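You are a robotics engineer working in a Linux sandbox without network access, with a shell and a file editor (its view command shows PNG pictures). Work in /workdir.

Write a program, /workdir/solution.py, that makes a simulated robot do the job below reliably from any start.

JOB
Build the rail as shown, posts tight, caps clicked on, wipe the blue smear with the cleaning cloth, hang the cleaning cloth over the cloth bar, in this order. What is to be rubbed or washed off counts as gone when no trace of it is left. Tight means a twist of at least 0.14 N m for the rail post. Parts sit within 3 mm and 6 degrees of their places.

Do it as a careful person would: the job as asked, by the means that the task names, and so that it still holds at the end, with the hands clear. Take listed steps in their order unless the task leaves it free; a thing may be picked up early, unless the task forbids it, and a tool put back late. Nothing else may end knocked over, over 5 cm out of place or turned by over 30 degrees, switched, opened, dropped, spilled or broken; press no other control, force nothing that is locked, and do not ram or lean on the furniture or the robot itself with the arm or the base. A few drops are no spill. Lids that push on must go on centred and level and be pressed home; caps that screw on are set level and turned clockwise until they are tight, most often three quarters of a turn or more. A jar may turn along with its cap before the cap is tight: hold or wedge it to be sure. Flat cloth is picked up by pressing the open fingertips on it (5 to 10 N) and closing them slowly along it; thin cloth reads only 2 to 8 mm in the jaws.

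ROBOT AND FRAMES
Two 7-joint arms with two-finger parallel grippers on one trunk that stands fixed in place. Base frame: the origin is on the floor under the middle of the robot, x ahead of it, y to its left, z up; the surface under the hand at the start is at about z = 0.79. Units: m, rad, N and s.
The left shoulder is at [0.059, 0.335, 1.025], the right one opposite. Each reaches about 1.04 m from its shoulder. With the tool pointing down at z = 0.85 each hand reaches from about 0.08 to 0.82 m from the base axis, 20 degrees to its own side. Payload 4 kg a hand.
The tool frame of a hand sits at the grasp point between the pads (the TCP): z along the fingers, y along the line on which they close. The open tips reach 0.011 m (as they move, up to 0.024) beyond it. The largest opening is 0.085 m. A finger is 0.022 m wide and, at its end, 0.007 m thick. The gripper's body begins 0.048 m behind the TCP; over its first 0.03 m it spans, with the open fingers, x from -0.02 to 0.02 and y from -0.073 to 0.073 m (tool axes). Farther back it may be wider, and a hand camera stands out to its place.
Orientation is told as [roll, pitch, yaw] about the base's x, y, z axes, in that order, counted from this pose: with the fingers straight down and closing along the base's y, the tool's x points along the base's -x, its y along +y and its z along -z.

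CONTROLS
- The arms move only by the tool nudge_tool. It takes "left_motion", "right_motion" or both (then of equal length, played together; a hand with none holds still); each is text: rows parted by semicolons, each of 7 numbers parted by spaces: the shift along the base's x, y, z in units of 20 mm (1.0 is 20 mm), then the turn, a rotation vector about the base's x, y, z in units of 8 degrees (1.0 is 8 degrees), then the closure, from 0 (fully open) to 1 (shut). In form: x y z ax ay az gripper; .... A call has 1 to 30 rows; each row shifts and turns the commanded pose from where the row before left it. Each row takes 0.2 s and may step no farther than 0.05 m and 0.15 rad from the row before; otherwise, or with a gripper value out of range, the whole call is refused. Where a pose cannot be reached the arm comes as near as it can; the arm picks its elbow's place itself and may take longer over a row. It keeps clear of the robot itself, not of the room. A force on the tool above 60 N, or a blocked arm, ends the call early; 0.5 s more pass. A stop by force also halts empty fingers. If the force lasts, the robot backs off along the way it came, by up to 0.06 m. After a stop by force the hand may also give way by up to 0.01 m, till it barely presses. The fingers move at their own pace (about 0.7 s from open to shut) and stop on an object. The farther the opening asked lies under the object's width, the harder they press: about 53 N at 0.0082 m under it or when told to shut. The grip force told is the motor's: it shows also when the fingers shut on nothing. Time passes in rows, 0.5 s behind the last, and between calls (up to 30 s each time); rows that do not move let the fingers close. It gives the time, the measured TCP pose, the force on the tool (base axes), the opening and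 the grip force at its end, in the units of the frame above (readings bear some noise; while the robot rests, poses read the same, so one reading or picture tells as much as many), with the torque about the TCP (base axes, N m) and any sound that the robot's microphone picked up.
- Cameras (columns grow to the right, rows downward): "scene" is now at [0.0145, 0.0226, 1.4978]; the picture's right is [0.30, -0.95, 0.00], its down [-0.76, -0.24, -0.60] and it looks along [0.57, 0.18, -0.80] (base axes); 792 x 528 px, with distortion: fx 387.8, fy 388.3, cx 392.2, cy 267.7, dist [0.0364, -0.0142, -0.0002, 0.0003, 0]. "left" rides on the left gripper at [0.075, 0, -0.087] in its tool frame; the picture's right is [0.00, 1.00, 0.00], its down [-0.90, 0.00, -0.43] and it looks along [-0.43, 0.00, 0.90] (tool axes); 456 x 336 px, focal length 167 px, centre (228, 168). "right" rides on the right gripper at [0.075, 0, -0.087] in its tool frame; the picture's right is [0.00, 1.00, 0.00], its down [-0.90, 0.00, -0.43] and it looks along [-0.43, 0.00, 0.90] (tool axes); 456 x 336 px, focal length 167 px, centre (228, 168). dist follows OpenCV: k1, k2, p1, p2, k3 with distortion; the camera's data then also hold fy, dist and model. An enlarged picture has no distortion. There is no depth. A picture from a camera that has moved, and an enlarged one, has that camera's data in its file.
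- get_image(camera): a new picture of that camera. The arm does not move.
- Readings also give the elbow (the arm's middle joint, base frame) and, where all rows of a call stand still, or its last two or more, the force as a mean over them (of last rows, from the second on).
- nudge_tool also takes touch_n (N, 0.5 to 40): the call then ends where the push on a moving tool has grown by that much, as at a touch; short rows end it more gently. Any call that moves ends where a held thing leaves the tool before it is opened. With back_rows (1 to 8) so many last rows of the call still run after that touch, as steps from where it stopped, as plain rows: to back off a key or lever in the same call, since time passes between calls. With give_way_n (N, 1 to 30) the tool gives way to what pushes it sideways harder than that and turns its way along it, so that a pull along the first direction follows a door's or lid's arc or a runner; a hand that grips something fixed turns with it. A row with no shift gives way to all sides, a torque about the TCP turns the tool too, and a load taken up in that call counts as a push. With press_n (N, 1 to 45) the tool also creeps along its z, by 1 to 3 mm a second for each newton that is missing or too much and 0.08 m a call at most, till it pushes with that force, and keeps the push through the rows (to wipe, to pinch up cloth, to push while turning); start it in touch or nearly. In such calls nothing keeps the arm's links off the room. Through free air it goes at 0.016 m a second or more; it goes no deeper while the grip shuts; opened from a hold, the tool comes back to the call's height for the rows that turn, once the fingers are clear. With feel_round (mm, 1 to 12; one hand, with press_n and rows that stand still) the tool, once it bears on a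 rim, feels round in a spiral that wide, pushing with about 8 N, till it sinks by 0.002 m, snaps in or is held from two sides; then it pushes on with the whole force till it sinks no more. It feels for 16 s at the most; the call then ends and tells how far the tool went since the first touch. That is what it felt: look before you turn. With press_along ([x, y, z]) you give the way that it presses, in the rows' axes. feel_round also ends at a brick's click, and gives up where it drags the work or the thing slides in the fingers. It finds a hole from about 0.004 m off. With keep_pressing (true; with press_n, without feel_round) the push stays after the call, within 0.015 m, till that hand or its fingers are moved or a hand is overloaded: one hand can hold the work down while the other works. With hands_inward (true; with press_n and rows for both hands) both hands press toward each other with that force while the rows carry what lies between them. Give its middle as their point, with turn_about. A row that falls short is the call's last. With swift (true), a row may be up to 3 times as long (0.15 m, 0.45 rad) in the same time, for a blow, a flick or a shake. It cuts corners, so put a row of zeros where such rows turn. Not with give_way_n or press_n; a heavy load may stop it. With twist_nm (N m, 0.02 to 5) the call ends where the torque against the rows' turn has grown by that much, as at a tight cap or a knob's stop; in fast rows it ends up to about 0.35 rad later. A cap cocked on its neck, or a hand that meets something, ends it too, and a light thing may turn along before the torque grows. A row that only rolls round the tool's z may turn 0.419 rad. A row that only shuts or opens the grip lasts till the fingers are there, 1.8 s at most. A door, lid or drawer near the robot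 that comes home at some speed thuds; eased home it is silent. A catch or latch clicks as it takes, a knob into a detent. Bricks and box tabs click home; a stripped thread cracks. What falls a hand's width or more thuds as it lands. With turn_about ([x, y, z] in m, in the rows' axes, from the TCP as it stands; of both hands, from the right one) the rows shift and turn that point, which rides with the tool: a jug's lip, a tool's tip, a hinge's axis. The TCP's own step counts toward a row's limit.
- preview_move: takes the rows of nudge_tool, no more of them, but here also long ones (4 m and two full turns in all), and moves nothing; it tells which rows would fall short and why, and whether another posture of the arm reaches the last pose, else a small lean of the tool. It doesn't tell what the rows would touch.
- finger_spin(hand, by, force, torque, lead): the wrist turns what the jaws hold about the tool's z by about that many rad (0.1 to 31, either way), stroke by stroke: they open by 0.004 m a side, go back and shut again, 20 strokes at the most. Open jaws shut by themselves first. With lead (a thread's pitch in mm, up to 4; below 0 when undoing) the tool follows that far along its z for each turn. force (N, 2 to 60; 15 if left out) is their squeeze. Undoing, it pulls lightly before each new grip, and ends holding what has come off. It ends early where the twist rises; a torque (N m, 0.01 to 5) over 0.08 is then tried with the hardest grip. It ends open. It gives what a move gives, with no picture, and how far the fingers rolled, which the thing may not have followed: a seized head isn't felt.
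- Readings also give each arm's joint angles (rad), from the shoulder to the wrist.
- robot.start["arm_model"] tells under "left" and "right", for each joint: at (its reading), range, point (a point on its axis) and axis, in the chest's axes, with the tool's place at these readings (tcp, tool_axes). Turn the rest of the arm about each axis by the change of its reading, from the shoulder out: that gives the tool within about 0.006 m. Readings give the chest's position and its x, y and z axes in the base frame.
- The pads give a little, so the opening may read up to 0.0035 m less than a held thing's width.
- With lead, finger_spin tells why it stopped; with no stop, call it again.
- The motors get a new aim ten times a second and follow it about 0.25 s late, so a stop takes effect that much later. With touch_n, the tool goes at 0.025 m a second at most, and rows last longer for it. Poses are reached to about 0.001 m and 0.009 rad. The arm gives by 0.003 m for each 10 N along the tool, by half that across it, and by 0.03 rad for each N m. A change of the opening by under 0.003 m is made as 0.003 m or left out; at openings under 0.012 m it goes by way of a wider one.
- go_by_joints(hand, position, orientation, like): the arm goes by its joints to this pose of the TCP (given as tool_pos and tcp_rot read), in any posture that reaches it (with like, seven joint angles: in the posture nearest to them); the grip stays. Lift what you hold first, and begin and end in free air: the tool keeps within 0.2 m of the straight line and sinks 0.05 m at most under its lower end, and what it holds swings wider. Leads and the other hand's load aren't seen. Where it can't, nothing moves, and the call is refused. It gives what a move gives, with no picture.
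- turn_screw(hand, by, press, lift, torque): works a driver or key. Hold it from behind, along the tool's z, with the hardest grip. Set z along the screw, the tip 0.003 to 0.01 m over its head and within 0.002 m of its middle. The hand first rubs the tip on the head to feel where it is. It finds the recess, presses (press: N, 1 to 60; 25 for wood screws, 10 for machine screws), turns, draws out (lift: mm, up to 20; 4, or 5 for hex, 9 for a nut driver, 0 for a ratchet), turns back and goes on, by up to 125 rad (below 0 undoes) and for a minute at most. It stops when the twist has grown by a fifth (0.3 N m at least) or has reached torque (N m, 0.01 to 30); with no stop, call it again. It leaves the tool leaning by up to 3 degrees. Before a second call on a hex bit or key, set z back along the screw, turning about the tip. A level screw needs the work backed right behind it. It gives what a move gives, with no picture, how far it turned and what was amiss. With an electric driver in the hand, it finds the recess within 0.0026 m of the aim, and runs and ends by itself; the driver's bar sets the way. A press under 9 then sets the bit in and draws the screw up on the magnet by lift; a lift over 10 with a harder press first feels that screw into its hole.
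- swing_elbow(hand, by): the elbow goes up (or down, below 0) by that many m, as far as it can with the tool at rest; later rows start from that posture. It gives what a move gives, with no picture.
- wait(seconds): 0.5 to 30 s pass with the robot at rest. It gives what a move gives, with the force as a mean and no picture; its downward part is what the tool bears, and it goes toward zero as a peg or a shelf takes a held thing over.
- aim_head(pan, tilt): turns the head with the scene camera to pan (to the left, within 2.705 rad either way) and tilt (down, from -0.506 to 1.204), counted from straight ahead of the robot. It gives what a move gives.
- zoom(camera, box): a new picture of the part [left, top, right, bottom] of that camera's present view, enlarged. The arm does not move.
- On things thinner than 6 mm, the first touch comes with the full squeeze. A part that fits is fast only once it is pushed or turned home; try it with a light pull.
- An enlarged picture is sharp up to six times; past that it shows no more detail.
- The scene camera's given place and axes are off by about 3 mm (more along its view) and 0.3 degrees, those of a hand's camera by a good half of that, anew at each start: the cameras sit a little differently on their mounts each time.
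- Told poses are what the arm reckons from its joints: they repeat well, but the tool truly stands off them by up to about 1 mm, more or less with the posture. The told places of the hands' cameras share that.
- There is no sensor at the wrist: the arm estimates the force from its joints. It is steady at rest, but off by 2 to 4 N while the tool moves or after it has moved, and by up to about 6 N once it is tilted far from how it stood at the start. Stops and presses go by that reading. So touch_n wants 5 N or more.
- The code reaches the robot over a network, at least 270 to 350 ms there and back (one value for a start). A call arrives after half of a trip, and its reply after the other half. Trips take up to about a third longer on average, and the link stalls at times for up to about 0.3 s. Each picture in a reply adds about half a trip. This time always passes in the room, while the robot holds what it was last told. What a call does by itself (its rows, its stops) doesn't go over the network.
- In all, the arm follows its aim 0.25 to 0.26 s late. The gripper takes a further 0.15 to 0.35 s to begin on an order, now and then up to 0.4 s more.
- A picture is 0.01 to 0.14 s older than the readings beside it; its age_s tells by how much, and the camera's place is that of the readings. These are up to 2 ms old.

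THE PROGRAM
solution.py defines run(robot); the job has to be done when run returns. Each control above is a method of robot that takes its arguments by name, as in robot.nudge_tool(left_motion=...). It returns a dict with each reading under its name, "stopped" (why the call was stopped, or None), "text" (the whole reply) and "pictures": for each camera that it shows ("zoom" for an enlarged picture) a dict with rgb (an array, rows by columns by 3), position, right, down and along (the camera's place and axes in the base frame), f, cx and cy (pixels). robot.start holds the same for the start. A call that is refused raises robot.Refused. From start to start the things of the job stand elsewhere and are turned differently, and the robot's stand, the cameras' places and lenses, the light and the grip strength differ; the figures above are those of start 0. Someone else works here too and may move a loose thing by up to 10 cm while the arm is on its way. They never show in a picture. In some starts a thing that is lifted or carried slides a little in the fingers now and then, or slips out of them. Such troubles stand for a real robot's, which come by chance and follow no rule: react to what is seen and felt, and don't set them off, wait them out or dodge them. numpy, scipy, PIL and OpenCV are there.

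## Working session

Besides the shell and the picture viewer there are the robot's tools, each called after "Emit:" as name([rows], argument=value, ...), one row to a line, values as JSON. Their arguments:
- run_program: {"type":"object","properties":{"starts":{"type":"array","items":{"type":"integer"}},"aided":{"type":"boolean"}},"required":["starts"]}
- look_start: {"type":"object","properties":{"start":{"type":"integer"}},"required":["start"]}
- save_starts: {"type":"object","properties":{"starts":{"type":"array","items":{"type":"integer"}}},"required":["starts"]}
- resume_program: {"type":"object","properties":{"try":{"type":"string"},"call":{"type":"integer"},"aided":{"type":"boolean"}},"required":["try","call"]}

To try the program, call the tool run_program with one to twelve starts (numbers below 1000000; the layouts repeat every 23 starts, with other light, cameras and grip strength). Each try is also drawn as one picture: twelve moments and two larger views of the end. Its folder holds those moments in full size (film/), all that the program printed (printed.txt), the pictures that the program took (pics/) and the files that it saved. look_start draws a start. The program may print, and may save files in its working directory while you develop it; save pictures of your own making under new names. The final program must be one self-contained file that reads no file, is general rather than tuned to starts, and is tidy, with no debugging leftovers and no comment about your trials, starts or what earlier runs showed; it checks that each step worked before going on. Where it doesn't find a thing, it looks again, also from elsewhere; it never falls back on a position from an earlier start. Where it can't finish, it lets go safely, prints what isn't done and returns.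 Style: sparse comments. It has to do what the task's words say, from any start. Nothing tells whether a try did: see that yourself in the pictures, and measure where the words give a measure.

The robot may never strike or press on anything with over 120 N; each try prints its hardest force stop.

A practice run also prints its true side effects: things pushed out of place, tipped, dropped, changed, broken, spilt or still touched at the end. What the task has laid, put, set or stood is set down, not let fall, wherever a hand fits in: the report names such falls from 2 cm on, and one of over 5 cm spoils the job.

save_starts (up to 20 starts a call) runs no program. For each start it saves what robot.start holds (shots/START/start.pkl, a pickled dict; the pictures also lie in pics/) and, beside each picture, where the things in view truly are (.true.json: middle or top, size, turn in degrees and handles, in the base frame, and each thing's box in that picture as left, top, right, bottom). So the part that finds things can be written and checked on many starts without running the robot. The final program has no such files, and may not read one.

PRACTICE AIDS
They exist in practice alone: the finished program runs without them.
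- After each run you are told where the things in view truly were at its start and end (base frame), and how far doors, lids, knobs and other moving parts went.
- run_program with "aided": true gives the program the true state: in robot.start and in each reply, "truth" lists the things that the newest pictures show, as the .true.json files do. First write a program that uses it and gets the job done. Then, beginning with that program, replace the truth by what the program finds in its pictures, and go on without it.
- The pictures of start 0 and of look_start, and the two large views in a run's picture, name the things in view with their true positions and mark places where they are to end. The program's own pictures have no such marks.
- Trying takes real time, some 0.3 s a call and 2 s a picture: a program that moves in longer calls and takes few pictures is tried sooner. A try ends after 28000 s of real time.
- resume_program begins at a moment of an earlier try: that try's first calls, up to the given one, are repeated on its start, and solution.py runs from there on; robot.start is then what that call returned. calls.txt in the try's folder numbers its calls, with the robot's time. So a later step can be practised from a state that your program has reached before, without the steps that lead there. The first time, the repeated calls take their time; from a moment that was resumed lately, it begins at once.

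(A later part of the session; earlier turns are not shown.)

```bash
cd /workdir && cat src/7_build.py src/8_cloth.py src/9_main.py && ./mk dev.py d_fault.py
```

```text
# ---------------------------------------------------------------- building the rail

TOUCH = 6.0
POST_TORQUE = 0.25
# The tilts at which a cap comes to rest, best first, and from how far off it settles there.
CAP_RESTS = ((0.0, 0.7), (np.pi / 2, 0.2), (np.pi, 0.3))


def is_tipped(part):
    return part.shape is CAP and tilt_of(part.pose) > 0.13


class Builder:
    def __init__(self, place):
        self.place, self.rig = place, place.rig

    def entry_pose(self, part):
        """Where a part comes to rest before it is screwed or pressed home."""
        return shifted(self.place.foot @ part.seat, {POST: THREAD_LENGTH, CAP: 0.002}.get(part.shape, 0.0) * Z)

    def seats(self, part):
        return [(0.0, pose) for pose in twins(part.shape, self.entry_pose(part))]

    def cap_rests(self, rest, reach, hold):
        """Poses on the open board from which a cap so held settles at the tilt `rest`."""
        rests = []
        for lean in LEANS:
            up = attitude(0, lean)[2]
            miss = abs(angle_between(up, hold[:3, 2]) - rest)
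            if miss > reach:
                continue
            lowest = min((apply(hold, CAP.corners) @ up).min(), (hand_points(2 * CAP_RADIUS) @ up).min() - 0.0015)
            for (x, y), facing in itertools.product(OPEN_SPOTS, FACINGS[::2]):
                pose = frame(apply(self.place.board, (x, y, BOARD_THICK - lowest)), attitude(facing, lean)) @ hold
                awkward = 10 * abs(apart(pose[:3, 3], SHOULDER["left"]) - 0.43) + 40 * x ** 2 + 1 - pose[0, 2]
                rests.append((3 * miss + awkward, pose))
        return rests

    def choose_grip(self, part):
        """A grip that takes a part to its seat; failing that, one that leaves a cap handier or more nearly top up."""
        aims = [] if is_tipped(part) else [lambda hold: self.seats(part)]
        aims += [partial(self.cap_rests, *rest) for rest in CAP_RESTS if part.shape is CAP]
        on_its_side = part.shape is CAP and abs(tilt_of(part.pose) - np.pi / 2) < 0.3
        ways, obstacles = [HANDLING[part.shape]] + [CAP_BY_FACES] * on_its_side, self.place.obstacles(part)
        for aim, how, side in itertools.product(aims, ways, SHOULDER):
            grip = plan_grip(side, how, part.pose, aim, obstacles)
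            if grip is not None:
                return side, how, grip
        raise Stuck(f"no hand can get a grip on the {part.shape.name}")

    def pick(self, part):
        place, shape = self.place, part.shape
        side, how, grip = self.choose_grip(part)
        hand, hold = place.use(side), inverse(grip) @ part.pose
        hand.open_to(how.width + JAW_PLAY)
        place.travel(backed_off(shape, grip))
        views = self.rig.watch(side, shape, part.pose) or self.rig.look(side, apply(grip, 0.04 * X), 0.06)
        if shape in (TRAY, BAR):
            views += self.rig.watch("scene", shape, part.pose)
        found = fit(shape, part.pose, views, (0.002, 0.002, 0.0003, 0, 0, 0.005), blockers=place.things(part))
        if found.quality < 0.8 * SURE or np.abs(found.pose - part.pose)[:3, 3].max() > 0.004:
            raise Setback(f"the {shape.name} is not where it was")
        grip = found.pose @ inverse(hold)
        if hand.follow(backed_off(shape, grip), grip, step=0.005, touch_n=TOUCH + 3):
            raise Setback(f"the fingers met something on their way to the {shape.name}")
        hand.settle(grip)
        hand.open_to(how.squeeze)
        if abs(hand.opening - how.width) > 0.0035 or hand.reading("grasp_force") < 5:
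            raise Setback(f"the jaws did not close on the {shape.name}")
        hand.part, hand.hold = part, centred(how, inverse(hand.pose) @ found.pose)
        part.how, part.offers = how, 0
        hand.shift(0.035 * Z, step=0.007)

    def release_for(self, goals):
        hand = self.place.hand
        obstacles = self.place.obstacles(hand.part)
        return plan_release(hand.side, hand.part.how, hand.pose, hand.hold, goals, obstacles, limit=1.1)[1]

    def let_go(self):
        hand = self.place.hand
        part, hand.part = hand.part, None
        part.pose = hand.pose @ hand.hold
        hand.open_to(part.how.width + JAW_PLAY)
        hand.move(backed_off(part.shape, hand.pose), step=0.012)

    def put_down(self):
        """Set the held part back where it was, or a cap on the board."""
        hand, part = self.place.hand, self.place.hand.part
        if part:
            rests = [(0.0, pose) for pose in twins(part.shape, part.pose)]
            if part.shape is CAP:
                rests = [(20 * rest + cost, pose) for rest, reach in CAP_RESTS
                         for cost, pose in self.cap_rests(rest, reach, hand.hold)]
            release = self.release_for(rests)
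            if release is None:
                raise Stuck(f"the {part.shape.name} can't be set down as it is held")
            self.place.travel(shifted(release, 0.03 * Z))
            hand.shift(-0.033 * Z, step=0.002, touch_n=TOUCH)
            self.let_go()

    def misfit(self, lift=0.0):
        """The tool pose that seats the held part, lifted so far, and how far the part's mouths are from there."""
        hand = self.place.hand
        seat = nearest_twin(hand.part.shape, self.entry_pose(hand.part), hand.pose @ hand.hold)
        goal, mouths = shifted(seat, lift * Z) @ inverse(hand.hold), apply(hand.hold, hand.part.how.mouths)
        return goal, apply(hand.pose, mouths) - apply(goal, mouths)

    def has_slid_on(self):
        self.place.measure_hold()
        miss, entry = self.misfit()[1], self.place.hand.part.how.entry
        return miss[:, 2].max() < min(0.55 * entry, 0.006) and np.abs(miss[:, :2]).max() < 0.004

    def insert(self, part, release):
        hand, how = self.place.hand, part.how
        part.offers += 1
        self.place.travel(shifted(release, (how.entry + 0.022) * Z))
        for _ in range(4):
            self.place.measure_hold()
            hover, miss = self.misfit(how.entry + 0.005)
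            if np.abs(miss).max() > 0.04 or strain(hand.side, hover) > 1.2:
                raise Setback(f"the {part.shape.name} is far from its seat")
            hand.move(shifted(hover, max(miss[:, 2].min(), 0) * Z), hover, step=0.008)
            if np.abs(miss).max() < 0.003:
                break
        aside = min(0.0008 * (part.offers - 1), 0.0016) * level(2.4 * part.offers)
        hand.settle(shifted(hover, aside), apply(hand.hold, how.mouths))
        snaps = self.rig.snaps
        hand.shift(-(how.entry + 0.011) * Z, step=0.001, touch_n=TOUCH)
        if not self.has_slid_on():
            if part.shape in (POST, CAP):
                hand.stand(press_n=10, feel_round=4, press_along=[0, 0, -1])
            if not self.has_slid_on():
                raise Setback(f"the {part.shape.name} did not slide onto its seat")
        self.let_go()
        part.seated, part.fast = True, part.shape in (TRAY, BAR) or (part.shape is CAP and self.rig.snaps > snaps)

    def come_over(self, part, z, opening):
        """Bring an upright hand over a seated part, check the part, and give the pose on its axis at this height."""
        place = self.place
        hand = place.use_for(at_height(part.pose[:3, 3], z + 0.06))
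        hand.open_to(FULL_OPENING / 2)
        place.travel(hand.upright(at_height(part.pose[:3, 3], max(z + 0.03, 1.05))))
        self.height_over_seat(part)
        hand.open_to(opening)
        return frame(at_height((place.foot @ part.seat)[:3, 3], z), hand.upright(hand.pose[:3, 3])[:3, :3])

    def height_over_seat(self, part):
        place = self.place
        views = self.rig.watch(place.hand.side, part.shape, part.pose)
        place.track_rail(part.pose[:3, 3])
        seat = place.foot @ part.seat
        found = fit(part.shape, frame(at_height(seat[:3, 3], part.pose[2, 3])),
                    views + self.rig.watch("scene", part.shape, part.pose), (0.001, 0.001, 0.003, 0.01, 0.01, 0),
                    seat, place.things(part))
        if found.quality < 0.8 * SURE:
            part.seated = False
            raise Setback(f"the {part.shape.name} is not on its seat")
        part.pose = found.pose
        return found.pose[2, 3] - seat[2, 3]

    def tighten(self, post):
        opening = 2 * POST_RADIUS + JAW_PLAY
        grip = self.come_over(post, post.pose[2, 3] + POST_BODY - 0.009, opening)
        hand = self.place.hand
        if hand.follow(frame(at_height(grip[:3, 3], hand.pose[2, 3]), grip[:3, :3]), grip, step=0.005, touch_n=TOUCH + 3):
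            raise Setback("the fingers met something on their way to the rail post")
        hand.settle(grip)
        stopped = None
        for _ in range(4):
            stopped = stopped or self.rig.call("finger_spin", hand=hand.side, by=31, force=20, torque=POST_TORQUE,
                                               lead=THREAD_PITCH)["stopped"]
        hand.stand()
        above = at_height(grip[:3, 3], 1.05)
        hand.move(frame(above, hand.pose[:3, :3]), hand.upright(above), step=0.015)
        if self.height_over_seat(post) > THREAD_LENGTH / 2 or "torque asked" not in (stopped or ""):
            raise Setback("the rail post is not screwed home")
        post.fast = True

    def click(self, cap):
        hover = self.come_over(cap, cap.pose[2, 3] + CAP_HEIGHT / 2 + tip_reach(0) + 0.006, 0.0)
        hand, snaps = self.place.hand, self.rig.snaps
        hand.move(hover, step=0.01)
        hand.settle(hover)
        hand.shift(-0.014 * Z, step=0.002, touch_n=TOUCH)
        for force in (30, 45):
            if self.rig.snaps == snaps:
                hand.stand(10, press_n=force)
        hand.move(shifted(hover, 0.03 * Z), step=0.01)
        if self.height_over_seat(cap) > 0.001 and self.rig.snaps == snaps:
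            raise Setback("the end cap did not click")
        cap.fast = True

    def advance(self, part):
        """Do the next thing that this part needs."""
        place = self.place
        if place.hand.part:
            release = self.release_for(self.seats(part))
            if release is None or is_tipped(part) or part.offers >= 5 or place.rail_lost:
                self.put_down()
            else:
                self.insert(part, release)
        elif place.rail_lost:
            place.look_afresh()
            place.find_rail()
        elif part.seated:
            (self.tighten if part.shape is POST else self.click)(part)
        else:
            place.locate(part)
            if part.shape is CAP:
                axes = turn(heading(part.pose[:3, 2]) * Z) @ turn(tilt_of(part.pose) * is_tipped(part) * Y)
                part.pose = frame(part.pose[:3, 3], axes)
            self.pick(part)

    def recover(self):
        """After a setback, get the hand clear and find out whether and how it still holds its part."""
        hand, part = self.place.hand, self.place.hand.part
        if hand.has_slipped() and part.shape is POST and apart((hand.pose @ hand.hold)[:3, 3], part.pose[:3, 3]) > 0.005:
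            part.how, hand.hold = POST_BY_PIN, frame(0.012 * Z - 0.192 * hand.hold[:3, 2], hand.hold[:3, :3])
        if hand.has_slipped():
            part.pose, hand.part = None, None
            self.rig.call("wait", seconds=2)
        if not hand.part:
            hand.open_to(hand.opening + JAW_PLAY)
            hand.shift(-0.04 * hand.pose[:3, 2] * (hand.pose[2, 3] < 1.05))
            return
        if clearance(self.place.obstacles(part), apply(hand.pose @ hand.hold, part.shape.corners)) < 0.015:
            hand.shift(0.03 * Z)
        self.place.measure_hold(at_seat=False)

    def build(self):
        for part in self.place.parts:
            persist(lambda: self.advance(part), lambda: part.fast, self.recover, tries=24)


# ---------------------------------------------------------------- wiping, and hanging up the cloth

BASIN_INSIDE = ((-0.18, 0.11), (-0.33, 0.34))
CLOTH_THICK, CLOTH_HALF, HEM = 0.014, 0.15, 0.02
WIPE_FORCE, WIPE_OPENING, PINCH_OPENING = 10, 0.035, 0.05
WIPE_STROKES = ((-0.012, 0), (-0.012, 0.025), (-0.012, -0.02), (0.012, -0.02), (0.012, 0.025), (0, 0))


def largest_patch(mask, slimming):
    labels = ndimage.label(ndimage.binary_opening(ndimage.binary_fill_holes(mask), iterations=slimming))[0]
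    return (labels > 0) & (labels == np.bincount(labels[labels > 0], minlength=1).argmax())


def cloth_on(views, grid, blockers=()):
    """The points of a grid at which one of the views shows the cloth, known by its check pattern."""
    found = (0.0, np.zeros((0, 3)))
    for view in views:
        image, seen = plan_view(view, grid, blockers)
        light = image.mean(-1) - cv2.GaussianBlur(image.mean(-1), (0, 0), 2)
        pattern = cv2.medianBlur(np.sqrt(np.maximum(cv2.cornerMinEigenVal(light, 5), 0)), 5) * seen
        plain = np.percentile(pattern[seen], 25) if seen.any() else np.inf
        checked = cv2.erode(cv2.blur(pattern, (5, 5)), np.ones((17, 17)), borderValue=0).max()
        if checked > max(2.6 * plain, 0.12, found[0]):
            found = (checked, grid[ndimage.binary_erosion(largest_patch(pattern > 0.62 * checked, 6))])
    return found[1]


def blueness(view, grid, blockers=()):
    """How much bluer than its surroundings each point of a grid looks; NaN where it is hidden."""
    image, seen = plan_view(view, grid, blockers)
    blue = cv2.GaussianBlur(2 * np.log(image[..., 2] / image[..., 0]), (0, 0), 1.5)
    return np.where(seen, blue - np.median(blue[seen] if seen.any() else 0), np.nan)


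class Cleaner:
    def __init__(self, place):
        self.place, self.rig, self.hand = place, place.rig, place.rig.hands["right"]
        self.smear = self.cloth = None
        self.wiped = self.hung = False
        self.pinches = 0

    def find_smear(self):
        basin = self.place.basin
        grid = apply(basin, plan_grid(BASIN_INSIDE, BASIN_DECK - COUNTER))
        for y in (None, -0.24, 0.0):
            views = self.rig.look("scene", basin[:3, 3], 0.3) if y is None else self.look_down(apply(basin, (-0.06, y, 0)))
            for view in views:
                points = grid[largest_patch(blueness(view, grid, self.place.things()) > 0.12, 2)]
                if len(points) > 150:
                    self.smear = points.mean(0)
                    return
        raise Setback("the blue smear is not to be seen")

    def look_down(self, point):
        hand, obstacles = self.place.use("right"), self.place.obstacles()
        poses = [frame(at_height(point - back * X, z), attitude(0, 0.25)) for z in (0.96, 1.07) for back in (0.1, 0.04, 0.16)]
        pose = cheapest(enumerate(poses), lambda pose: crowding(obstacles, pose, FULL_OPENING) + effort("right", pose))[1]
        if pose is None:
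            raise Setback("there is no place to look from")
        hand.open_to(WIPE_OPENING)
        self.place.travel(pose)
        return self.rig.look("right", point, 0.16)

    def cloth_near(self, point, views):
        grid = plan_grid([(middle - 0.2, middle + 0.2) for middle in point[:2]], BASIN_DECK + CLOTH_THICK)
        points = cloth_on(views, grid, self.place.things()[len(FOOT.solids) + 1:])
        if len(points) < 600:
            raise Setback("the cleaning cloth is not where it was")
        return points

    def find_cloth(self):
        """The points that the lying cloth covers: sought by the head's camera, measured by the hand's."""
        place = self.place
        grid = apply(place.basin, plan_grid(((-0.5, 0.12), (-0.4, 0.34)), CLOTH_THICK))
        for _ in range(2):
            views = [view for x in (0, -0.33) for view in self.rig.look("scene", apply(place.basin, x * X), 0.3)]
            points = cloth_on(views, grid)
            if len(points) > 600:
                return self.cloth_near(points.mean(0), self.look_down(points.mean(0) - 0.03 * X))
            place.park()
        raise Setback("the cleaning cloth is not to be found")

    def reach(self, points, opening, facings=(0.0,)):
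        """The (cost, tool pose) with the fingertips at the first point, leaning so that they can go to the others too."""
        options, obstacles = [], self.place.obstacles()
        for facing, lean in itertools.product(facings, (0.1, 0.2, 0.3, 0.4, 0.5)):
            poses = [frame(point, attitude(facing, lean)) @ frame(-tip_reach(opening) * Z) for point in points]
            options.append((effort("right", *poses) + lean + abs(facing), poses))
        cost, poses = cheapest(options, lambda poses: sum(crowding(obstacles, pose, opening) for pose in poses))
        return cost, poses and poses[0]

    def wipe(self):
        """Press on the cloth, rub it to and fro over the smear, slide it off again and look for what is left."""
        if self.smear is None:
            self.find_smear()
        hand, start, rest = self.hand, self.find_cloth().mean(0), self.smear + (0.105, -0.015, 0)
        hover = self.reach([at_height(start, 0.855), at_height(self.smear, 0.825)], WIPE_OPENING)[1]
        if hover is None:
            raise Setback("the cleaning cloth is out of reach")
        self.place.travel(hover)
        hand.shift(-0.1 * Z, step=0.005, touch_n=TOUCH + 1)
        spots, steps = [start] + [self.smear + (x, y, 0) for x, y in WIPE_STROKES] + [rest], []
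        for a, b in zip(spots, spots[1:]):
            count = int(apart(a, b) / 0.018) + 1
            steps += [(at_height(b - a, 0) / count, 0 * Z)] * count
        hand.nudge(steps, press_n=WIPE_FORCE)
        hand.shift(0.05 * Z, step=0.025)
        views = self.look_down(self.smear + 0.065 * X)
        self.cloth = self.cloth_near(rest, views)
        grid = plan_grid([(middle - 0.036, middle + 0.036) for middle in self.smear[:2]], BASIN_DECK)
        is_bare = np.linalg.norm(self.cloth - self.smear, axis=1).min() > 0.035
        self.wiped = is_bare and (blueness(views[0], grid)[np.linalg.norm(grid - self.smear, axis=2) < 0.033] < 0.05).all()

    def holds_cloth(self):
        return self.hand.closure == 1 and self.hand.opening > 0.0015

    def take_cloth(self):
        """Pinch the cloth at a corner, that of its fold where it can be reached, and lift it so that it falls open."""
        hand, points, self.cloth = self.hand, self.find_cloth() if self.cloth is None else self.cloth, None
        middle, inset = points.mean(0), 0.017 + 0.01 * min(self.pinches, 3)
        self.pinches += 1
        corners = [points[np.argmax(points @ level(way))] for way in FACINGS[::3]]
        spots = [(-100 * (apart(corner, middle) + (corner - middle) @ (0.3, 0.3, 0)), corner + inset * unit(middle - corner))
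                 for corner in corners]

        def approach(spot):
            return self.reach([at_height(spot, z) for z in (0.84, 0.82, 0.9)], PINCH_OPENING, (0.0, 1.5, -1.5))

        spot = cheapest(spots, lambda spot: approach(spot)[0])[1]
        if spot is None:
            raise Setback("the cleaning cloth is out of reach")
        hover = approach(spot)[1]
        hand.open_to(PINCH_OPENING)
        self.place.travel(shifted(hover, 0.015 * Z))
        hand.shift(-0.16 * Z, step=0.006, touch_n=TOUCH)
        hand.open_to(0)
        hand.follow(shifted(hover, 0.02 * Z))
        if not self.holds_cloth():
            raise Setback("the jaws did not close on the cleaning cloth")
        inward = min(0.0, self.place.basin[0, 3] - 0.06 - hover[0, 3])
        tops = [frame(at_height(hover[:3, 3] + inward * X, 1.1), attitude(heading(hover[:3, 0]), lean)) for lean in LEANS]
        self.place.travel(min(tops, key=lambda top: strain("right", top)))

    def upright_grid(self, y, top):
        """A grid in a plane along the bar, from a height over the foot downward."""
        grid = plan_grid(((-top, 0.0), (-0.17, 0.17)), y)
        return apply(self.place.foot, grid[..., [1, 2, 0]] * (1, 1, -1))

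    def drape(self):
        """Carry the cloth against the bar, so high that only its long flap stays behind, and lower it till it is even."""
        hand, place, bar_z = self.hand, self.place, self.place.bar.seat[2, 3]
        place.track_rail()
        side, along = np.sign(apply(inverse(place.foot), hand.pose[:3, 3])[1]), 0.0

        def pinch_at(beyond, above, lean=0.1):
            return place.foot @ frame((along, -side * beyond, bar_z + above), attitude(np.pi, lean)) @ frame(-0.02 * Z)

        lean = min((0.1, 0.25, 0.4, 0.55), key=lambda lean: strain("right", pinch_at(-0.08, 0.125, lean)) + lean)
        gap = abs(apply(inverse(place.foot), hand.pose[:3, 3])[1])
        hand.follow(shifted(hand.pose, side * max(0.12 - gap, 0) * place.foot[:3, 1]),
                    pinch_at(-0.12, 0.11, lean + 0.15), pinch_at(-0.07, 0.125, lean), step=0.04)
        place.track_rail()
        pinch = apply(inverse(place.foot) @ hand.pose, 0.02 * Z)
        hanging = cloth_on(self.rig.look("scene", hand.pose[:3, 3] - 0.15 * Z, 0.2), self.upright_grid(*pinch[1:]))
        span = 0.037
        if len(hanging):
            hanging = apply(inverse(place.foot), hanging) - pinch
            along, length = np.clip(-hanging[:, 0].mean(), -0.04, 0.04), HEM - np.percentile(hanging[:, 2], 1)
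            span = length - CLOTH_HALF if length > 0.24 else span
        hand.follow(pinch_at(-0.07, 0.125, lean), pinch_at(0, 0.125, lean), pinch_at(0.06, 0.11), step=0.02)
        hand.follow(pinch_at(0.03, max(0.1, span)), pinch_at(0.75 * span, 0.75 * span), pinch_at(span, 0.01), step=0.012)
        hand.open_to(0.03)
        hand.move(shifted(hand.pose, 0.07 * Z - 0.01 * side * place.foot[:3, 1]), place.home(hand), step=0.04)
        self.hung = self.covers_bar()

    def covers_bar(self):
        """Whether the head's camera shows cloth that hangs from the bar and hides a stretch of it."""
        place, bar_z = self.place, self.place.bar.seat[2, 3]
        views, grid = self.rig.look("scene", apply(place.foot, 0.13 * Z), 0.2), self.upright_grid(0, bar_z + 0.03)
        points = apply(inverse(place.foot), cloth_on(views, grid))
        on_bar = points[np.abs(points[:, 2] - bar_z) < BAR_RADIUS, 0]
        if not len(on_bar) or points[:, 2].min() > bar_z - 0.06:
            return False
        ends = np.percentile(on_bar, (10, 90))
        stretch = Shape(BAR.name, [rod(ends[0] * X, ends[1] * X + 0.001 * X, BAR_RADIUS)], [], [])
        return fit(stretch, place.bar.pose, views, (0, 0.002, 0.002, 0, 0, 0)).support < 0.5

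    def hang(self):
        if not self.holds_cloth():
            self.take_cloth()
        self.drape()

    def put_down(self):
        if self.holds_cloth():
            self.place.travel(frame(at_height(self.smear + 0.04 * X, 1.05), attitude(0, 0.4)))
            self.hand.shift(-0.21 * Z, touch_n=TOUCH)
            self.hand.open_to(WIPE_OPENING)

    def recover(self):
        self.cloth = None
        if not self.holds_cloth():
            self.hand.open_to(WIPE_OPENING)
        self.hand.shift(0.04 * Z * (self.hand.pose[2, 3] < 1.05))


# ---------------------------------------------------------------- the job

def run(robot):
    place = Workplace(Rig(robot))
    builder, cleaner = Builder(place), Cleaner(place)
    to_do = ["build the rail", "wipe the blue smear", "hang the cleaning cloth over the bar"]
    try:
        place.prepare()
        with suppress(Setback):
            cleaner.find_smear()
        builder.build()
        to_do.pop(0)
        persist(cleaner.wipe, lambda: cleaner.wiped, cleaner.recover, tries=6)
        to_do.pop(0)
        persist(cleaner.hang, lambda: cleaner.hung, cleaner.recover, tries=8)
    except Setback as setback:
        for step in (builder.put_down, cleaner.put_down, place.park):
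            with suppress(Setback):
                step()
        print(f"Stopped: {setback}. Not done: {', '.join(to_do)}.")
    else:
        print("The rail is built, the smear is wiped off and the cloth hangs over the bar.")
1887 solution.py
```

Emit:
run_program(starts=[0,1,2,3,5,7,12,13])

```text
start 0: the program ran to its end; ended at 909 s after 471 calls; force stops 0; side effects: none; picture: runs/024_start0/film.png
truly, at the start (base frame, m): rail foot middle [0.428, 0.052, 0.804], turned -82.0 degrees; cloth bar middle [0.33, 0.51, 0.814], turned -90.0 degrees; drip tray middle [0.394, 0.51, 0.807], turned -90.0 degrees; rail post middle [0.458, 0.44, 0.899], turned -90.0 degrees; end cap middle [0.482, 0.483, 0.806], turned -96.0 degrees; rail post middle [0.458, 0.37, 0.899], turned -90.0 degrees; end cap middle [0.286, 0.539, 0.798], turned 90.0 degrees; cleaning cloth middle [0.764, -0.301, 0.808], its own corners [[0.797, -0.313, 0.801], [0.784, -0.337, 0.812], [0.721, -0.325, 0.81], [0.714, -0.312, 0.798]], 15% lying open; blue smear middle [0.655, -0.285, 0.794], turned -90.0 degrees; parts board middle [0.4, 0.51, 0.801], turned -90.0 degrees
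truly, at the end (base frame, m): rail foot middle [0.427, 0.052, 0.804], turned -82.0 degrees; cloth bar middle [0.428, 0.052, 0.99], turned 98.0 degrees; drip tray middle [0.428, 0.052, 0.807], turned 98.0 degrees; rail post middle [0.402, 0.236, 0.906], turned -125.0 degrees; end cap middle [0.453, -0.133, 1.005], turned 126.0 degrees; rail post middle [0.453, -0.133, 0.906], turned -125.0 degrees; end cap middle [0.402, 0.236, 1.005], turned 10.0 degrees; cleaning cloth middle [0.764, -0.301, 0.808], its own corners [[0.797, -0.313, 0.801], [0.784, -0.337, 0.812], [0.721, -0.325, 0.81], [0.714, -0.312, 0.798]], 15% lying open; blue smear middle [0.655, -0.285, 0.794], turned -90.0 degrees; parts board middle [0.4, 0.51, 0.801], turned -90.0 degrees; right mirror door middle [0.867, -0.17, 1.499], turned to 0.0 degrees (shut 0.0, open 105.0)
truly, parts that move: right mirror door turns from 0 (shut) to 105 (open) degrees: 0 at the start, 0 to 0 on the way, 0 at the end; flip plug turns from 0 (shut) to 90 (open) degrees: 90 at the start, 90 to 90 on the way, 90 at the end; top drawer slides from 0 (shut) to 420 (open) mm: 0 at the start, 0 to 0 on the way, 0 at the end; right cupboard door turns from 0 (shut) to 100 (open) degrees: 0 at the start, 0 to 0 on the way, 0 at the end; middle drawer slides from 0 (shut) to 420 (open) mm: 0 at the start, 0 to 0 on the way, 0 at the end; left cupboard door turns from 0 (shut) to 100 (open) degrees: 0 at the start, 0 to 0 on the way, 0 at the end
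built

start 1: the program ran to its end; ended at 358 s after 247 calls; force stops 0; side effects: none; picture: runs/024_start1/film.png
truly, at the start (base frame, m): rail foot middle [0.402, -0.063, 0.804], turned 94.0 degrees; cloth bar middle [0.321, 0.407, 0.814], turned -89.0 degrees; drip tray middle [0.385, 0.408, 0.807], turned -89.0 degrees; rail post middle [0.451, 0.34, 0.899], turned -89.0 degrees; end cap middle [0.497, 0.553, 0.802], turned -94.0 degrees; rail post middle [0.452, 0.27, 0.899], turned -89.0 degrees; end cap middle [0.494, 0.426, 0.803], turned -96.0 degrees; cleaning cloth middle [0.764, -0.401, 0.808], its own corners [[0.797, -0.413, 0.801], [0.784, -0.437, 0.812], [0.721, -0.425, 0.81], [0.714, -0.412, 0.798]], 15% lying open; blue smear middle [0.655, -0.385, 0.794], turned -90.0 degrees; parts board middle [0.391, 0.409, 0.801], turned -89.0 degrees
truly, at the end (base frame, m): rail foot middle [0.402, -0.063, 0.804], turned 94.0 degrees; cloth bar middle [0.321, 0.407, 0.814], turned -89.0 degrees; drip tray middle [0.401, -0.063, 0.807], turned 94.0 degrees; rail post middle [0.451, 0.34, 0.899], turned -89.0 degrees; end cap middle [0.497, 0.553, 0.802], turned -94.0 degrees; rail post middle [0.457, 0.023, 0.803], turned 4.0 degrees; end cap middle [0.494, 0.426, 0.803], turned -96.0 degrees; cleaning cloth middle [0.764, -0.401, 0.808], its own corners [[0.797, -0.413, 0.801], [0.784, -0.437, 0.812], [0.721, -0.425, 0.81], [0.714, -0.412, 0.798]], 15% lying open; blue smear middle [0.655, -0.385, 0.794], turned -90.0 degrees; parts board middle [0.391, 0.409, 0.801], turned -89.0 degrees; right mirror door middle [0.867, -0.27, 1.499], turned to 0.0 degrees (shut 0.0, open 105.0); sponge middle [0.6, 0.535, 0.806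]
truly, parts that move: right mirror door turns from 0 (shut) to 105 (open) degrees: 0 at the start, 0 to 0 on the way, 0 at the end; top drawer slides from 0 (shut) to 420 (open) mm: 0 at the start, 0 to 0 on the way, 0 at the end; right cupboard door turns from 0 (shut) to 100 (open) degrees: 0 at the start, 0 to 0 on the way, 0 at the end; flip plug turns from 0 (shut) to 90 (open) degrees: 90 at the start, 90 to 90 on the way, 90 at the end
Stopped no hand can get a grip on the rail post

start 2: the program ran to its end; ended at 867 s after 454 calls; force stops 0; side effects: none; picture: runs/024_start2/film.png
truly, at the start (base frame, m): rail foot middle [0.417, -0.119, 0.804], turned -94.0 degrees; cloth bar middle [0.33, 0.36, 0.814], turned -90.0 degrees; drip tray middle [0.394, 0.36, 0.807], turned -90.0 degrees; rail post middle [0.458, 0.29, 0.899], turned -90.0 degrees; end cap middle [0.481, 0.452, 0.806], turned -4.0 degrees; rail post middle [0.458, 0.22, 0.899], turned -90.0 degrees; end cap middle [0.463, 0.174, 0.806], turned 149.0 degrees; cleaning cloth middle [0.764, -0.451, 0.808], its own corners [[0.797, -0.463, 0.801], [0.784, -0.487, 0.812], [0.721, -0.475, 0.81], [0.714, -0.462, 0.798]], 15% lying open; blue smear middle [0.655, -0.435, 0.794], turned -90.0 degrees; parts board middle [0.4, 0.36, 0.801], turned -90.0 degrees
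truly, at the end (base frame, m): rail foot middle [0.417, -0.119, 0.804], turned -93.0 degrees; cloth bar middle [0.417, -0.119, 0.99], turned -93.0 degrees; drip tray middle [0.417, -0.119, 0.807], turned 87.0 degrees; rail post middle [0.428, 0.067, 0.906], turned -111.0 degrees; end cap middle [0.428, 0.067, 1.005], turned -66.0 degrees; rail post middle [0.406, -0.305, 0.906], turned -137.0 degrees; end cap middle [0.406, -0.305, 1.005], turned 178.0 degrees; cleaning cloth middle [0.764, -0.451, 0.808], its own corners [[0.797, -0.463, 0.801], [0.784, -0.487, 0.812], [0.721, -0.475, 0.81], [0.714, -0.462, 0.798]], 15% lying open; blue smear middle [0.655, -0.435, 0.794], turned -90.0 degrees; right mirror door middle [0.867, -0.32, 1.499], turned to 0.0 degrees (shut 0.0, open 105.0); parts board middle [0.4, 0.36, 0.801], turned -90.0 degrees
truly, parts that move: right mirror door turns from 0 (shut) to 105 (open) degrees: 0 at the start, 0 to 0 on the way, 0 at the end; top drawer slides from 0 (shut) to 420 (open) mm: 0 at the start, 0 to 0 on the way, 0 at the end; flip plug turns from 0 (shut) to 90 (open) degrees: 90 at the start, 90 to 90 on the way, 90 at the end; right cupboard door turns from 0 (shut) to 100 (open) degrees: 0 at the start, 0 to 0 on the way, 0 at the end; middle drawer slides from 0 (shut) to 420 (open) mm: 0 at the start, 0 to 0 on the way, 0 at the end; left cupboard door turns from 0 (shut) to 100 (open) degrees: 0 at the start, 0 to 0 on the way, 0 at the end
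built

start 3: the program ran to its end; ended at 421 s after 281 calls; force stops 0; side effects: none; picture: runs/024_start3/film.png
truly, at the start (base frame, m): rail foot middle [0.45, -0.102, 0.804], turned -71.0 degrees; cloth bar middle [0.388, 0.354, 0.814], turned -88.0 degrees; drip tray middle [0.452, 0.356, 0.807], turned -88.0 degrees; rail post middle [0.518, 0.288, 0.899], turned -88.0 degrees; end cap middle [0.559, 0.176, 0.806], turned 98.0 degrees; rail post middle [0.521, 0.218, 0.899], turned -88.0 degrees; end cap middle [0.562, 0.376, 0.803], turned -45.0 degrees; cleaning cloth middle [0.814, -0.451, 0.808], its own corners [[0.847, -0.463, 0.801], [0.834, -0.487, 0.812], [0.771, -0.475, 0.81], [0.764, -0.462, 0.798]], 15% lying open; blue smear middle [0.705, -0.435, 0.794], turned -90.0 degrees; parts board middle [0.458, 0.356, 0.801], turned -88.0 degrees
truly, at the end (base frame, m): rail foot middle [0.45, -0.102, 0.804], turned -71.0 degrees; cloth bar middle [0.385, 0.353, 0.814], turned -88.0 degrees; drip tray middle [0.173, 0.264, 0.011], turned -44.0 degrees; rail post middle [0.518, 0.288, 0.899], turned -88.0 degrees; end cap middle [0.559, 0.176, 0.806], turned 98.0 degrees; rail post middle [0.521, 0.218, 0.899], turned -88.0 degrees; end cap middle [0.562, 0.376, 0.803], turned -45.0 degrees; cleaning cloth middle [0.814, -0.451, 0.808], its own corners [[0.847, -0.463, 0.801], [0.834, -0.487, 0.812], [0.771, -0.475, 0.81], [0.764, -0.462, 0.798]], 15% lying open; blue smear middle [0.705, -0.435, 0.794], turned -90.0 degrees; parts board middle [0.458, 0.356, 0.801], turned -88.0 degrees; sponge middle [0.65, 0.485, 0.806]
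truly, parts that move: right mirror door turns from 0 (shut) to 105 (open) degrees: 0 at the start, 0 to 0 on the way, 0 at the end; top drawer slides from 0 (shut) to 420 (open) mm: 0 at the start, 0 to 0 on the way, 0 at the end; middle drawer slides from 0 (shut) to 420 (open) mm: 0 at the start, 0 to 0 on the way, 0 at the end; left cupboard door turns from 0 (shut) to 100 (open) degrees: 0 at the start, 0 to 0 on the way, -0 at the end; flip plug turns from 0 (shut) to 90 (open) degrees: 90 at the start, 90 to 90 on the way, 90 at the end; right cupboard door turns from 0 (shut) to 100 (open) degrees: 0 at the start, 0 to 0 on the way, 0 at the end
Stopped no hand can get a grip on the drip tray

start 5: the program ran to its end; ended at 1084 s after 557 calls; force stops 0; side effects: none; picture: runs/024_start5/film.png
truly, at the start (base frame, m): rail foot middle [0.457, -0.122, 0.804], turned 97.0 degrees; cloth bar middle [0.38, 0.36, 0.814], turned -90.0 degrees; drip tray middle [0.444, 0.36, 0.807], turned -90.0 degrees; rail post middle [0.508, 0.29, 0.899], turned -90.0 degrees; end cap middle [0.562, 0.321, 0.798], turned -141.0 degrees; rail post middle [0.508, 0.22, 0.899], turned -90.0 degrees; end cap middle [0.465, 0.192, 0.806], turned 167.0 degrees; cleaning cloth middle [0.814, -0.451, 0.808], its own corners [[0.847, -0.463, 0.801], [0.834, -0.487, 0.812], [0.771, -0.475, 0.81], [0.764, -0.462, 0.798]], 15% lying open; blue smear middle [0.705, -0.435, 0.794], turned -90.0 degrees; parts board middle [0.45, 0.36, 0.801], turned -90.0 degrees
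truly, at the end (base frame, m): rail foot middle [0.455, -0.122, 0.804], turned 97.0 degrees; cloth bar middle [0.455, -0.122, 0.99], turned -83.0 degrees; drip tray middle [0.455, -0.122, 0.807], turned 97.0 degrees; rail post middle [0.433, 0.063, 0.906], turned -128.0 degrees; end cap middle [0.433, 0.063, 1.005], turned -45.0 degrees; rail post middle [0.478, -0.307, 0.906], turned -172.0 degrees; end cap middle [0.478, -0.307, 1.005], turned -165.0 degrees; cleaning cloth middle [0.814, -0.451, 0.808], its own corners [[0.847, -0.463, 0.801], [0.834, -0.487, 0.812], [0.771, -0.475, 0.81], [0.764, -0.462, 0.798]], 15% lying open; blue smear middle [0.705, -0.435, 0.794], turned -90.0 degrees; parts board middle [0.45, 0.36, 0.801], turned -90.0 degrees; right mirror door middle [0.917, -0.32, 1.499], turned to 0.0 degrees (shut 0.0, open 105.0)
truly, parts that move: right mirror door turns from 0 (shut) to 105 (open) degrees: 0 at the start, 0 to 0 on the way, 0 at the end; top drawer slides from 0 (shut) to 420 (open) mm: 0 at the start, 0 to 0 on the way, 0 at the end; middle drawer slides from 0 (shut) to 420 (open) mm: 0 at the start, 0 to 0 on the way, 0 at the end; flip plug turns from 0 (shut) to 90 (open) degrees: 90 at the start, 90 to 90 on the way, 90 at the end; right cupboard door turns from 0 (shut) to 100 (open) degrees: 0 at the start, 0 to 0 on the way, 0 at the end; left cupboard door turns from 0 (shut) to 100 (open) degrees: 0 at the start, 0 to 0 on the way, 0 at the end
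built

start 7: the program ran to its end; ended at 876 s after 447 calls; force stops 0; side effects: none; picture: runs/024_start7/film.png
truly, at the start (base frame, m): rail foot middle [0.463, -0.01, 0.804], turned -102.0 degrees; cloth bar middle [0.38, 0.46, 0.814], turned -90.0 degrees; drip tray middle [0.444, 0.46, 0.807], turned -90.0 degrees; rail post middle [0.508, 0.39, 0.899], turned -90.0 degrees; end cap middle [0.339, 0.411, 0.798], turned 114.0 degrees; rail post middle [0.508, 0.32, 0.899], turned -90.0 degrees; end cap middle [0.481, 0.246, 0.803], turned -71.0 degrees; cleaning cloth middle [0.814, -0.351, 0.808], its own corners [[0.847, -0.363, 0.801], [0.834, -0.387, 0.812], [0.771, -0.375, 0.81], [0.764, -0.362, 0.798]], 15% lying open; blue smear middle [0.705, -0.335, 0.794], turned -90.0 degrees; parts board middle [0.45, 0.46, 0.801], turned -90.0 degrees
truly, at the end (base frame, m): rail foot middle [0.463, -0.01, 0.804], turned -102.0 degrees; cloth bar middle [0.463, -0.01, 0.99], turned -102.0 degrees; drip tray middle [0.463, -0.009, 0.807], turned 78.0 degrees; rail post middle [0.502, 0.172, 0.906], turned -99.0 degrees; end cap middle [0.424, -0.192, 1.005], turned -75.0 degrees; rail post middle [0.424, -0.192, 0.906], turned -160.0 degrees; end cap middle [0.502, 0.172, 1.005], turned -110.0 degrees; cleaning cloth middle [0.814, -0.351, 0.808], its own corners [[0.847, -0.363, 0.801], [0.834, -0.387, 0.812], [0.771, -0.375, 0.81], [0.764, -0.362, 0.798]], 15% lying open; blue smear middle [0.705, -0.335, 0.794], turned -90.0 degrees; parts board middle [0.45, 0.46, 0.801], turned -90.0 degrees
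truly, parts that move: top drawer slides from 0 (shut) to 420 (open) mm: 0 at the start, 0 to 0 on the way, 0 at the end; middle drawer slides from 0 (shut) to 420 (open) mm: 0 at the start, 0 to 0 on the way, 0 at the end; flip plug turns from 0 (shut) to 90 (open) degrees: 90 at the start, 90 to 90 on the way, 90 at the end; right cupboard door turns from 0 (shut) to 100 (open) degrees: 0 at the start, 0 to 0 on the way, 0 at the end; left cupboard door turns from 0 (shut) to 100 (open) degrees: 0 at the start, 0 to 0 on the way, 0 at the end
built

start 12: the program ran to its end; ended at 348 s after 222 calls; force stops 0; side effects: none; picture: runs/024_start12/film.png
truly, at the start (base frame, m): rail foot middle [0.435, -0.057, 0.804], turned -94.0 degrees; cloth bar middle [0.324, 0.402, 0.814], turned -87.0 degrees; drip tray middle [0.388, 0.406, 0.807], turned -87.0 degrees; rail post middle [0.455, 0.339, 0.899], turned -87.0 degrees; end cap middle [0.47, 0.196, 0.803], turned -134.0 degrees; rail post middle [0.459, 0.27, 0.899], turned -87.0 degrees; end cap middle [0.499, 0.377, 0.803], turned -103.0 degrees; cleaning cloth middle [0.764, -0.401, 0.808], its own corners [[0.797, -0.413, 0.801], [0.784, -0.437, 0.812], [0.721, -0.425, 0.81], [0.714, -0.412, 0.798]], 15% lying open; blue smear middle [0.655, -0.385, 0.794], turned -90.0 degrees; parts board middle [0.394, 0.406, 0.801], turned -87.0 degrees
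truly, at the end (base frame, m): rail foot middle [0.435, -0.057, 0.804], turned -94.0 degrees; cloth bar middle [0.324, 0.402, 0.814], turned -87.0 degrees; drip tray middle [0.12, 0.312, 0.035], turned 102.0 degrees; rail post middle [0.455, 0.339, 0.899], turned -87.0 degrees; end cap middle [0.47, 0.196, 0.803], turned -134.0 degrees; rail post middle [0.459, 0.27, 0.899], turned -87.0 degrees; end cap middle [0.499, 0.377, 0.803], turned -103.0 degrees; cleaning cloth middle [0.764, -0.401, 0.808], its own corners [[0.797, -0.413, 0.801], [0.784, -0.437, 0.812], [0.721, -0.425, 0.81], [0.714, -0.412, 0.798]], 15% lying open; blue smear middle [0.655, -0.385, 0.794], turned -90.0 degrees; right mirror door middle [0.867, -0.27, 1.499], turned to 0.0 degrees (shut 0.0, open 105.0)
truly, parts that move: right mirror door turns from 0 (shut) to 105 (open) degrees: 0 at the start, 0 to 0 on the way, 0 at the end; flip plug turns from 0 (shut) to 90 (open) degrees: 90 at the start, 90 to 90 on the way, 90 at the end; top drawer slides from 0 (shut) to 420 (open) mm: 0 at the start, 0 to 0 on the way, 0 at the end
Stopped no hand can get a grip on the drip tray

start 13: the program ran to its end; ended at 1247 s after 668 calls; force stops 0; side effects: none; picture: runs/024_start13/film.png
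truly, at the start (base frame, m): rail foot middle [0.386, -0.073, 0.804], turned -105.0 degrees; cloth bar middle [0.333, 0.411, 0.814], turned -91.0 degrees; drip tray middle [0.397, 0.41, 0.807], turned -91.0 degrees; rail post middle [0.46, 0.339, 0.899], turned -91.0 degrees; end cap middle [0.49, 0.222, 0.806], turned -10.0 degrees; rail post middle [0.459, 0.269, 0.899], turned -91.0 degrees; end cap middle [0.391, 0.247, 0.806], turned -80.0 degrees; cleaning cloth middle [0.764, -0.401, 0.808], its own corners [[0.797, -0.413, 0.801], [0.784, -0.437, 0.812], [0.721, -0.425, 0.81], [0.714, -0.412, 0.798]], 15% lying open; blue smear middle [0.655, -0.385, 0.794], turned -90.0 degrees; parts board middle [0.403, 0.41, 0.801], turned -91.0 degrees
truly, at the end (base frame, m): rail foot middle [0.387, -0.073, 0.804], turned -105.0 degrees; cloth bar middle [0.333, 0.249, 0.812], turned -97.0 degrees; drip tray middle [0.386, -0.072, 0.807], turned 75.0 degrees; rail post middle [0.434, 0.107, 0.906], turned 22.0 degrees; end cap middle [0.489, 0.222, 0.806], turned -10.0 degrees; rail post middle [0.339, -0.253, 0.906], turned -148.0 degrees; end cap middle [0.387, 0.245, 0.806], turned -75.0 degrees; cleaning cloth middle [0.764, -0.401, 0.808], its own corners [[0.797, -0.413, 0.801], [0.784, -0.437, 0.812], [0.721, -0.425, 0.81], [0.714, -0.412, 0.798]], 15% lying open; blue smear middle [0.655, -0.385, 0.794], turned -90.0 degrees; right mirror door middle [0.867, -0.27, 1.499], turned to 0.0 degrees (shut 0.0, open 105.0)
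truly, parts that move: top drawer slides from 0 (shut) to 420 (open) mm: 0 at the start, 0 to 0 on the way, 0 at the end; middle drawer slides from 0 (shut) to 420 (open) mm: 0 at the start, 0 to 0 on the way, 0 at the end; right cupboard door turns from 0 (shut) to 100 (open) degrees: 0 at the start, 0 to 0 on the way, 0 at the end; flip plug turns from 0 (shut) to 90 (open) degrees: 90 at the start, 90 to 90 on the way, 90 at the end; left cupboard door turns from 0 (shut) to 100 (open) degrees: 0 at the start, 0 to 0 on the way, 0 at the end; shower door slides from 0 (shut) to 680 (open) mm: 465 at the start, 465 to 465 on the way, 465 at the end; right mirror door turns from 0 (shut) to 105 (open) degrees: 0 at the start, 0 to 0 on the way, 0 at the end
Stopped the left hand did not get where it was sent
```

```bash
cd /workdir && ./sb 024 16
```

```text
== runs/024_start0
[141  FAULT drop rail post (457.2 369.1 831.9 yaw -89.9 tilt 0.0) 1
[143  the rail post has slipped
[284  FAULT drop cloth bar (330.2 510.3 849.8 yaw -90.1 tilt 0.1) 4
[285  ! heard: thud
[286  the cloth bar has slipped
[414  FAULT drop end cap (285.6 537.6 833.9 yaw -62.4 tilt 0.2) 8
[416  the end cap has slipped
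== runs/024_start1
[89  stopped in row 6 (left hand): the held thing left the tool
[94  the drip tray has slipped
[175  FAULT drop rail post (441.2 182.4 833.7 yaw -98.2 tilt 1.6) 1
[177  the rail post has slipped
[215  no hand can get a grip on the rail post x5
== runs/024_start12
[87  FAULT drop drip tray (387.8 406.1 832.5 yaw -86.7 tilt 0.6) 8
[88  ! heard: thud
[89  the drip tray has slipped
[187  the drip tray is not to be found
[202  no hand can get a grip on the drip tray x4
== runs/024_start13
[206  FAULT drop rail post (459.4 339.1 832.9 yaw -90.4 tilt 0.2) 1
[208  the rail post has slipped
[350  FAULT drop cloth bar (341.0 411.0 849.2 yaw -93.7 tilt 21.6) 5
[352  the cloth bar has slipped
[466  the cloth bar is not to be found
[528  the left hand did not get where it was sent x11
== runs/024_start2
[205  FAULT drop rail post (457.8 290.4 833.0 yaw -90.1 tilt 0.1) 1
[207  the rail post has slipped
[274  FAULT drop cloth bar (330.5 360.0 849.4 yaw -89.8 tilt 0.1) 7
[276  the cloth bar has slipped
[396  FAULT drop end cap (481.6 452.3 841.3 yaw 151.7 tilt 0.1) 13
[397  ! heard: thud
[398  the end cap has slipped
== runs/024_start3
[87  FAULT drop drip tray (451.8 355.2 832.3 yaw -87.5 tilt 0.5) 14
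[89  ! heard: thud
[89  the held thing left the tool (fault)
[93  the drip tray is not seen well in the hand x9
[177  no hand can get a grip on the drip tray x5
== runs/024_start5
[88  FAULT drop drip tray (444.0 360.0 832.0 yaw -90.3 tilt 0.7) 5
[90  the drip tray has slipped
[236  FAULT drop rail post (480.1 204.9 836.0 yaw -104.2 tilt 0.0) 2
[238  the rail post has slipped
[302  the cloth bar has slipped
[420  the end cap is not where it was
[448  FAULT drop end cap (624.9 245.6 832.1 yaw 127.1 tilt 0.3) 2
[450  the end cap has slipped
== runs/024_start7
[212  FAULT drop rail post (505.8 308.1 836.0 yaw -100.3 tilt 0.1) 0
[214  the rail post has slipped
[280  FAULT drop cloth bar (380.7 459.5 848.9 yaw -90.2 tilt 0.7) 12
[282  the cloth bar has slipped
```

```bash
cd /workdir && grep -n "FAULT" runs/024_start12/log.txt runs/024_start3/log.txt; n=$(grep -n FAULT runs/024_start12/log.txt | cut -d: -f1); ./lg 024_start12 $((n-12)) $((n+12)); n=$(grep -n FAULT runs/024_start3/log.txt | cut -d: -f1); ./lg 024_start3 $((n-8)) $((n+22))
```

```text
runs/024_start12/log.txt:71:[87 133s]  FAULT drop drip tray (387.8 406.1 832.5 yaw -86.7 tilt 0.6) 8
runs/024_start3/log.txt:71:[87 139s]  FAULT drop drip tray (451.8 355.2 832.3 yaw -87.5 tilt 0.5) 14
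[77 115s]   -> True
[77 115s] pick drip tray
[77 115s]  plan_grip left drip tray w0.054 (387.6 406.3 797.1 yaw -86.6 tilt 0.6)
[77 115s]   -> (387.7 406.3 825.6 yaw 93.4 tilt 180.0)
[78 118s]  ~ nudge l (266.8 612.7 1090.7 yaw 7.5 tilt 179.9) w0.0704 g0.0 
[79 123s]  ~ nudge l (387.8 406.0 876.4 yaw 93.5 tilt 179.8) w0.0704 g0.1  (x1)
[83 123s]  fit#15 pick drip tray v4 (387.6 406.4 797.3 yaw -86.6 tilt 0.6) d=[-0.   0.2  0.2] q=0.51
[84 128s]  ~ nudge l (387.4 406.5 825.5 yaw 93.4 tilt 179.8) w0.0704 g0.1 {'touch_n': 9.0}
[87 133s]  ~ nudge l (387.9 406.1 861.2 yaw 93.3 tilt 179.8) w0.0540 g26.7  (x3)
[87 133s] insert drip tray (435.9 -56.9 826.7 yaw -93.8 tilt 179.4)
[87 133s]  FAULT drop drip tray (387.8 406.1 832.5 yaw -86.7 tilt 0.6) 8
[88 137s]  ~ nudge l (279.1 242.9 879.6 yaw 73.5 tilt 179.7) w0.0580 g0.0 
[88 137s]  ! heard: thud
[89 139s]  ~ nudge l (279.1 242.9 879.7 yaw 73.5 tilt 179.7) w0.0500 g0.0 
[89 139s]  SETBACK the drip tray has slipped
[89 139s] recover
[90 142s]  ~ wait r (478.1 -319.9 1554.3 yaw 2.4 tilt 105.6) w0.0850 g0.2 {'seconds': 2}
[91 143s]  ~ nudge l (279.1 242.9 879.7 yaw 73.5 tilt 179.7) w0.0660 g0.2 
[92 145s]  ~ nudge l (279.3 243.3 919.8 yaw 73.5 tilt 179.8) w0.0660 g0.0  (x1)
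[92 145s] locate drip tray
[93 148s]  ~ nudge l (393.6 406.6 1100.1 yaw 11.8 tilt 179.8) w0.0660 g0.0 
[97 148s]  fit#16 track_board parts board v4 (394.0 406.5 790.0 yaw -86.6 tilt 0.0) d=[ 0.3  0.2 -0. ] q=0.67
[97 148s]  candidates drip tray [. . . .]
[78 123s]  ~ nudge l (450.6 115.5 1090.7 yaw 16.4 tilt 179.8) w0.0703 g0.1 
[79 128s]  ~ nudge l (452.6 354.9 875.6 yaw 92.0 tilt 179.9) w0.0703 g0.1  (x1)
[83 128s]  fit#15 pick drip tray v4 (452.1 355.1 797.2 yaw -87.9 tilt 0.5) d=[ 0.3 -0.9  0.2] q=0.57
[84 134s]  ~ nudge l (451.6 355.0 825.7 yaw 92.6 tilt 180.0) w0.0703 g0.0 {'touch_n': 9.0}
[87 139s]  ~ nudge l (451.8 355.1 861.2 yaw 92.5 tilt 179.9) w0.0540 g16.6  (x3)
[87 139s] insert drip tray (450.2 -102.3 826.9 yaw -70.8 tilt 179.4)
[87 139s]  FAULT drop drip tray (451.8 355.2 832.3 yaw -87.5 tilt 0.5) 14
[88 144s]  ~ nudge l (372.3 103.0 879.3 yaw 31.2 tilt 179.8) w0.0585 g0.1 
[89 145s]  ~ nudge l (371.7 103.6 878.7 yaw 31.2 tilt 179.8) w0.0505 g0.1  (x1)
[89 145s]  ! heard: thud
[89 145s]  SETBACK the held thing left the tool (fault)
[89 145s] recover
[93 145s]  SETBACK the drip tray is not seen well in the hand
[93 145s] insert drip tray (450.2 -102.3 826.9 yaw -70.8 tilt 179.4)
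[94 152s]  ~ nudge l (450.2 -102.5 855.6 yaw -70.9 tilt 179.4) w0.0505 g0.1 
[99 152s]  fit#16 measured rail foot v3 (450.2 -102.3 790.0 yaw -70.8 tilt 0.0) d=[0.1 0.1 0. ] q=0.52
[101 152s]  SETBACK the drip tray is not seen well in the hand
[101 152s] recover
[105 152s]  SETBACK the drip tray is not seen well in the hand
[105 152s] insert drip tray (450.3 -102.2 826.9 yaw -70.8 tilt 179.4)
[106 160s]  ~ nudge l (449.8 -101.3 854.4 yaw -70.8 tilt 179.4) w0.0505 g0.1 
[111 160s]  fit#17 measured rail foot v3 (450.2 -102.3 790.0 yaw -70.8 tilt 0.0) d=[0. 0. 0.] q=0.52
[113 160s]  SETBACK the drip tray is not seen well in the hand
[113 160s] recover
[117 160s]  SETBACK the drip tray is not seen well in the hand
[117 160s] insert drip tray (450.4 -102.1 826.9 yaw -70.8 tilt 179.4)
[118 168s]  ~ nudge l (449.8 -102.6 854.9 yaw -70.8 tilt 179.4) w0.0505 g0.1 
[123 168s]  fit#18 measured rail foot v3 (450.0 -102.4 790.0 yaw -70.8 tilt 0.0) d=[-0.2 -0.1  0. ] q=0.52
[125 168s]  SETBACK the drip tray is not seen well in the hand
```

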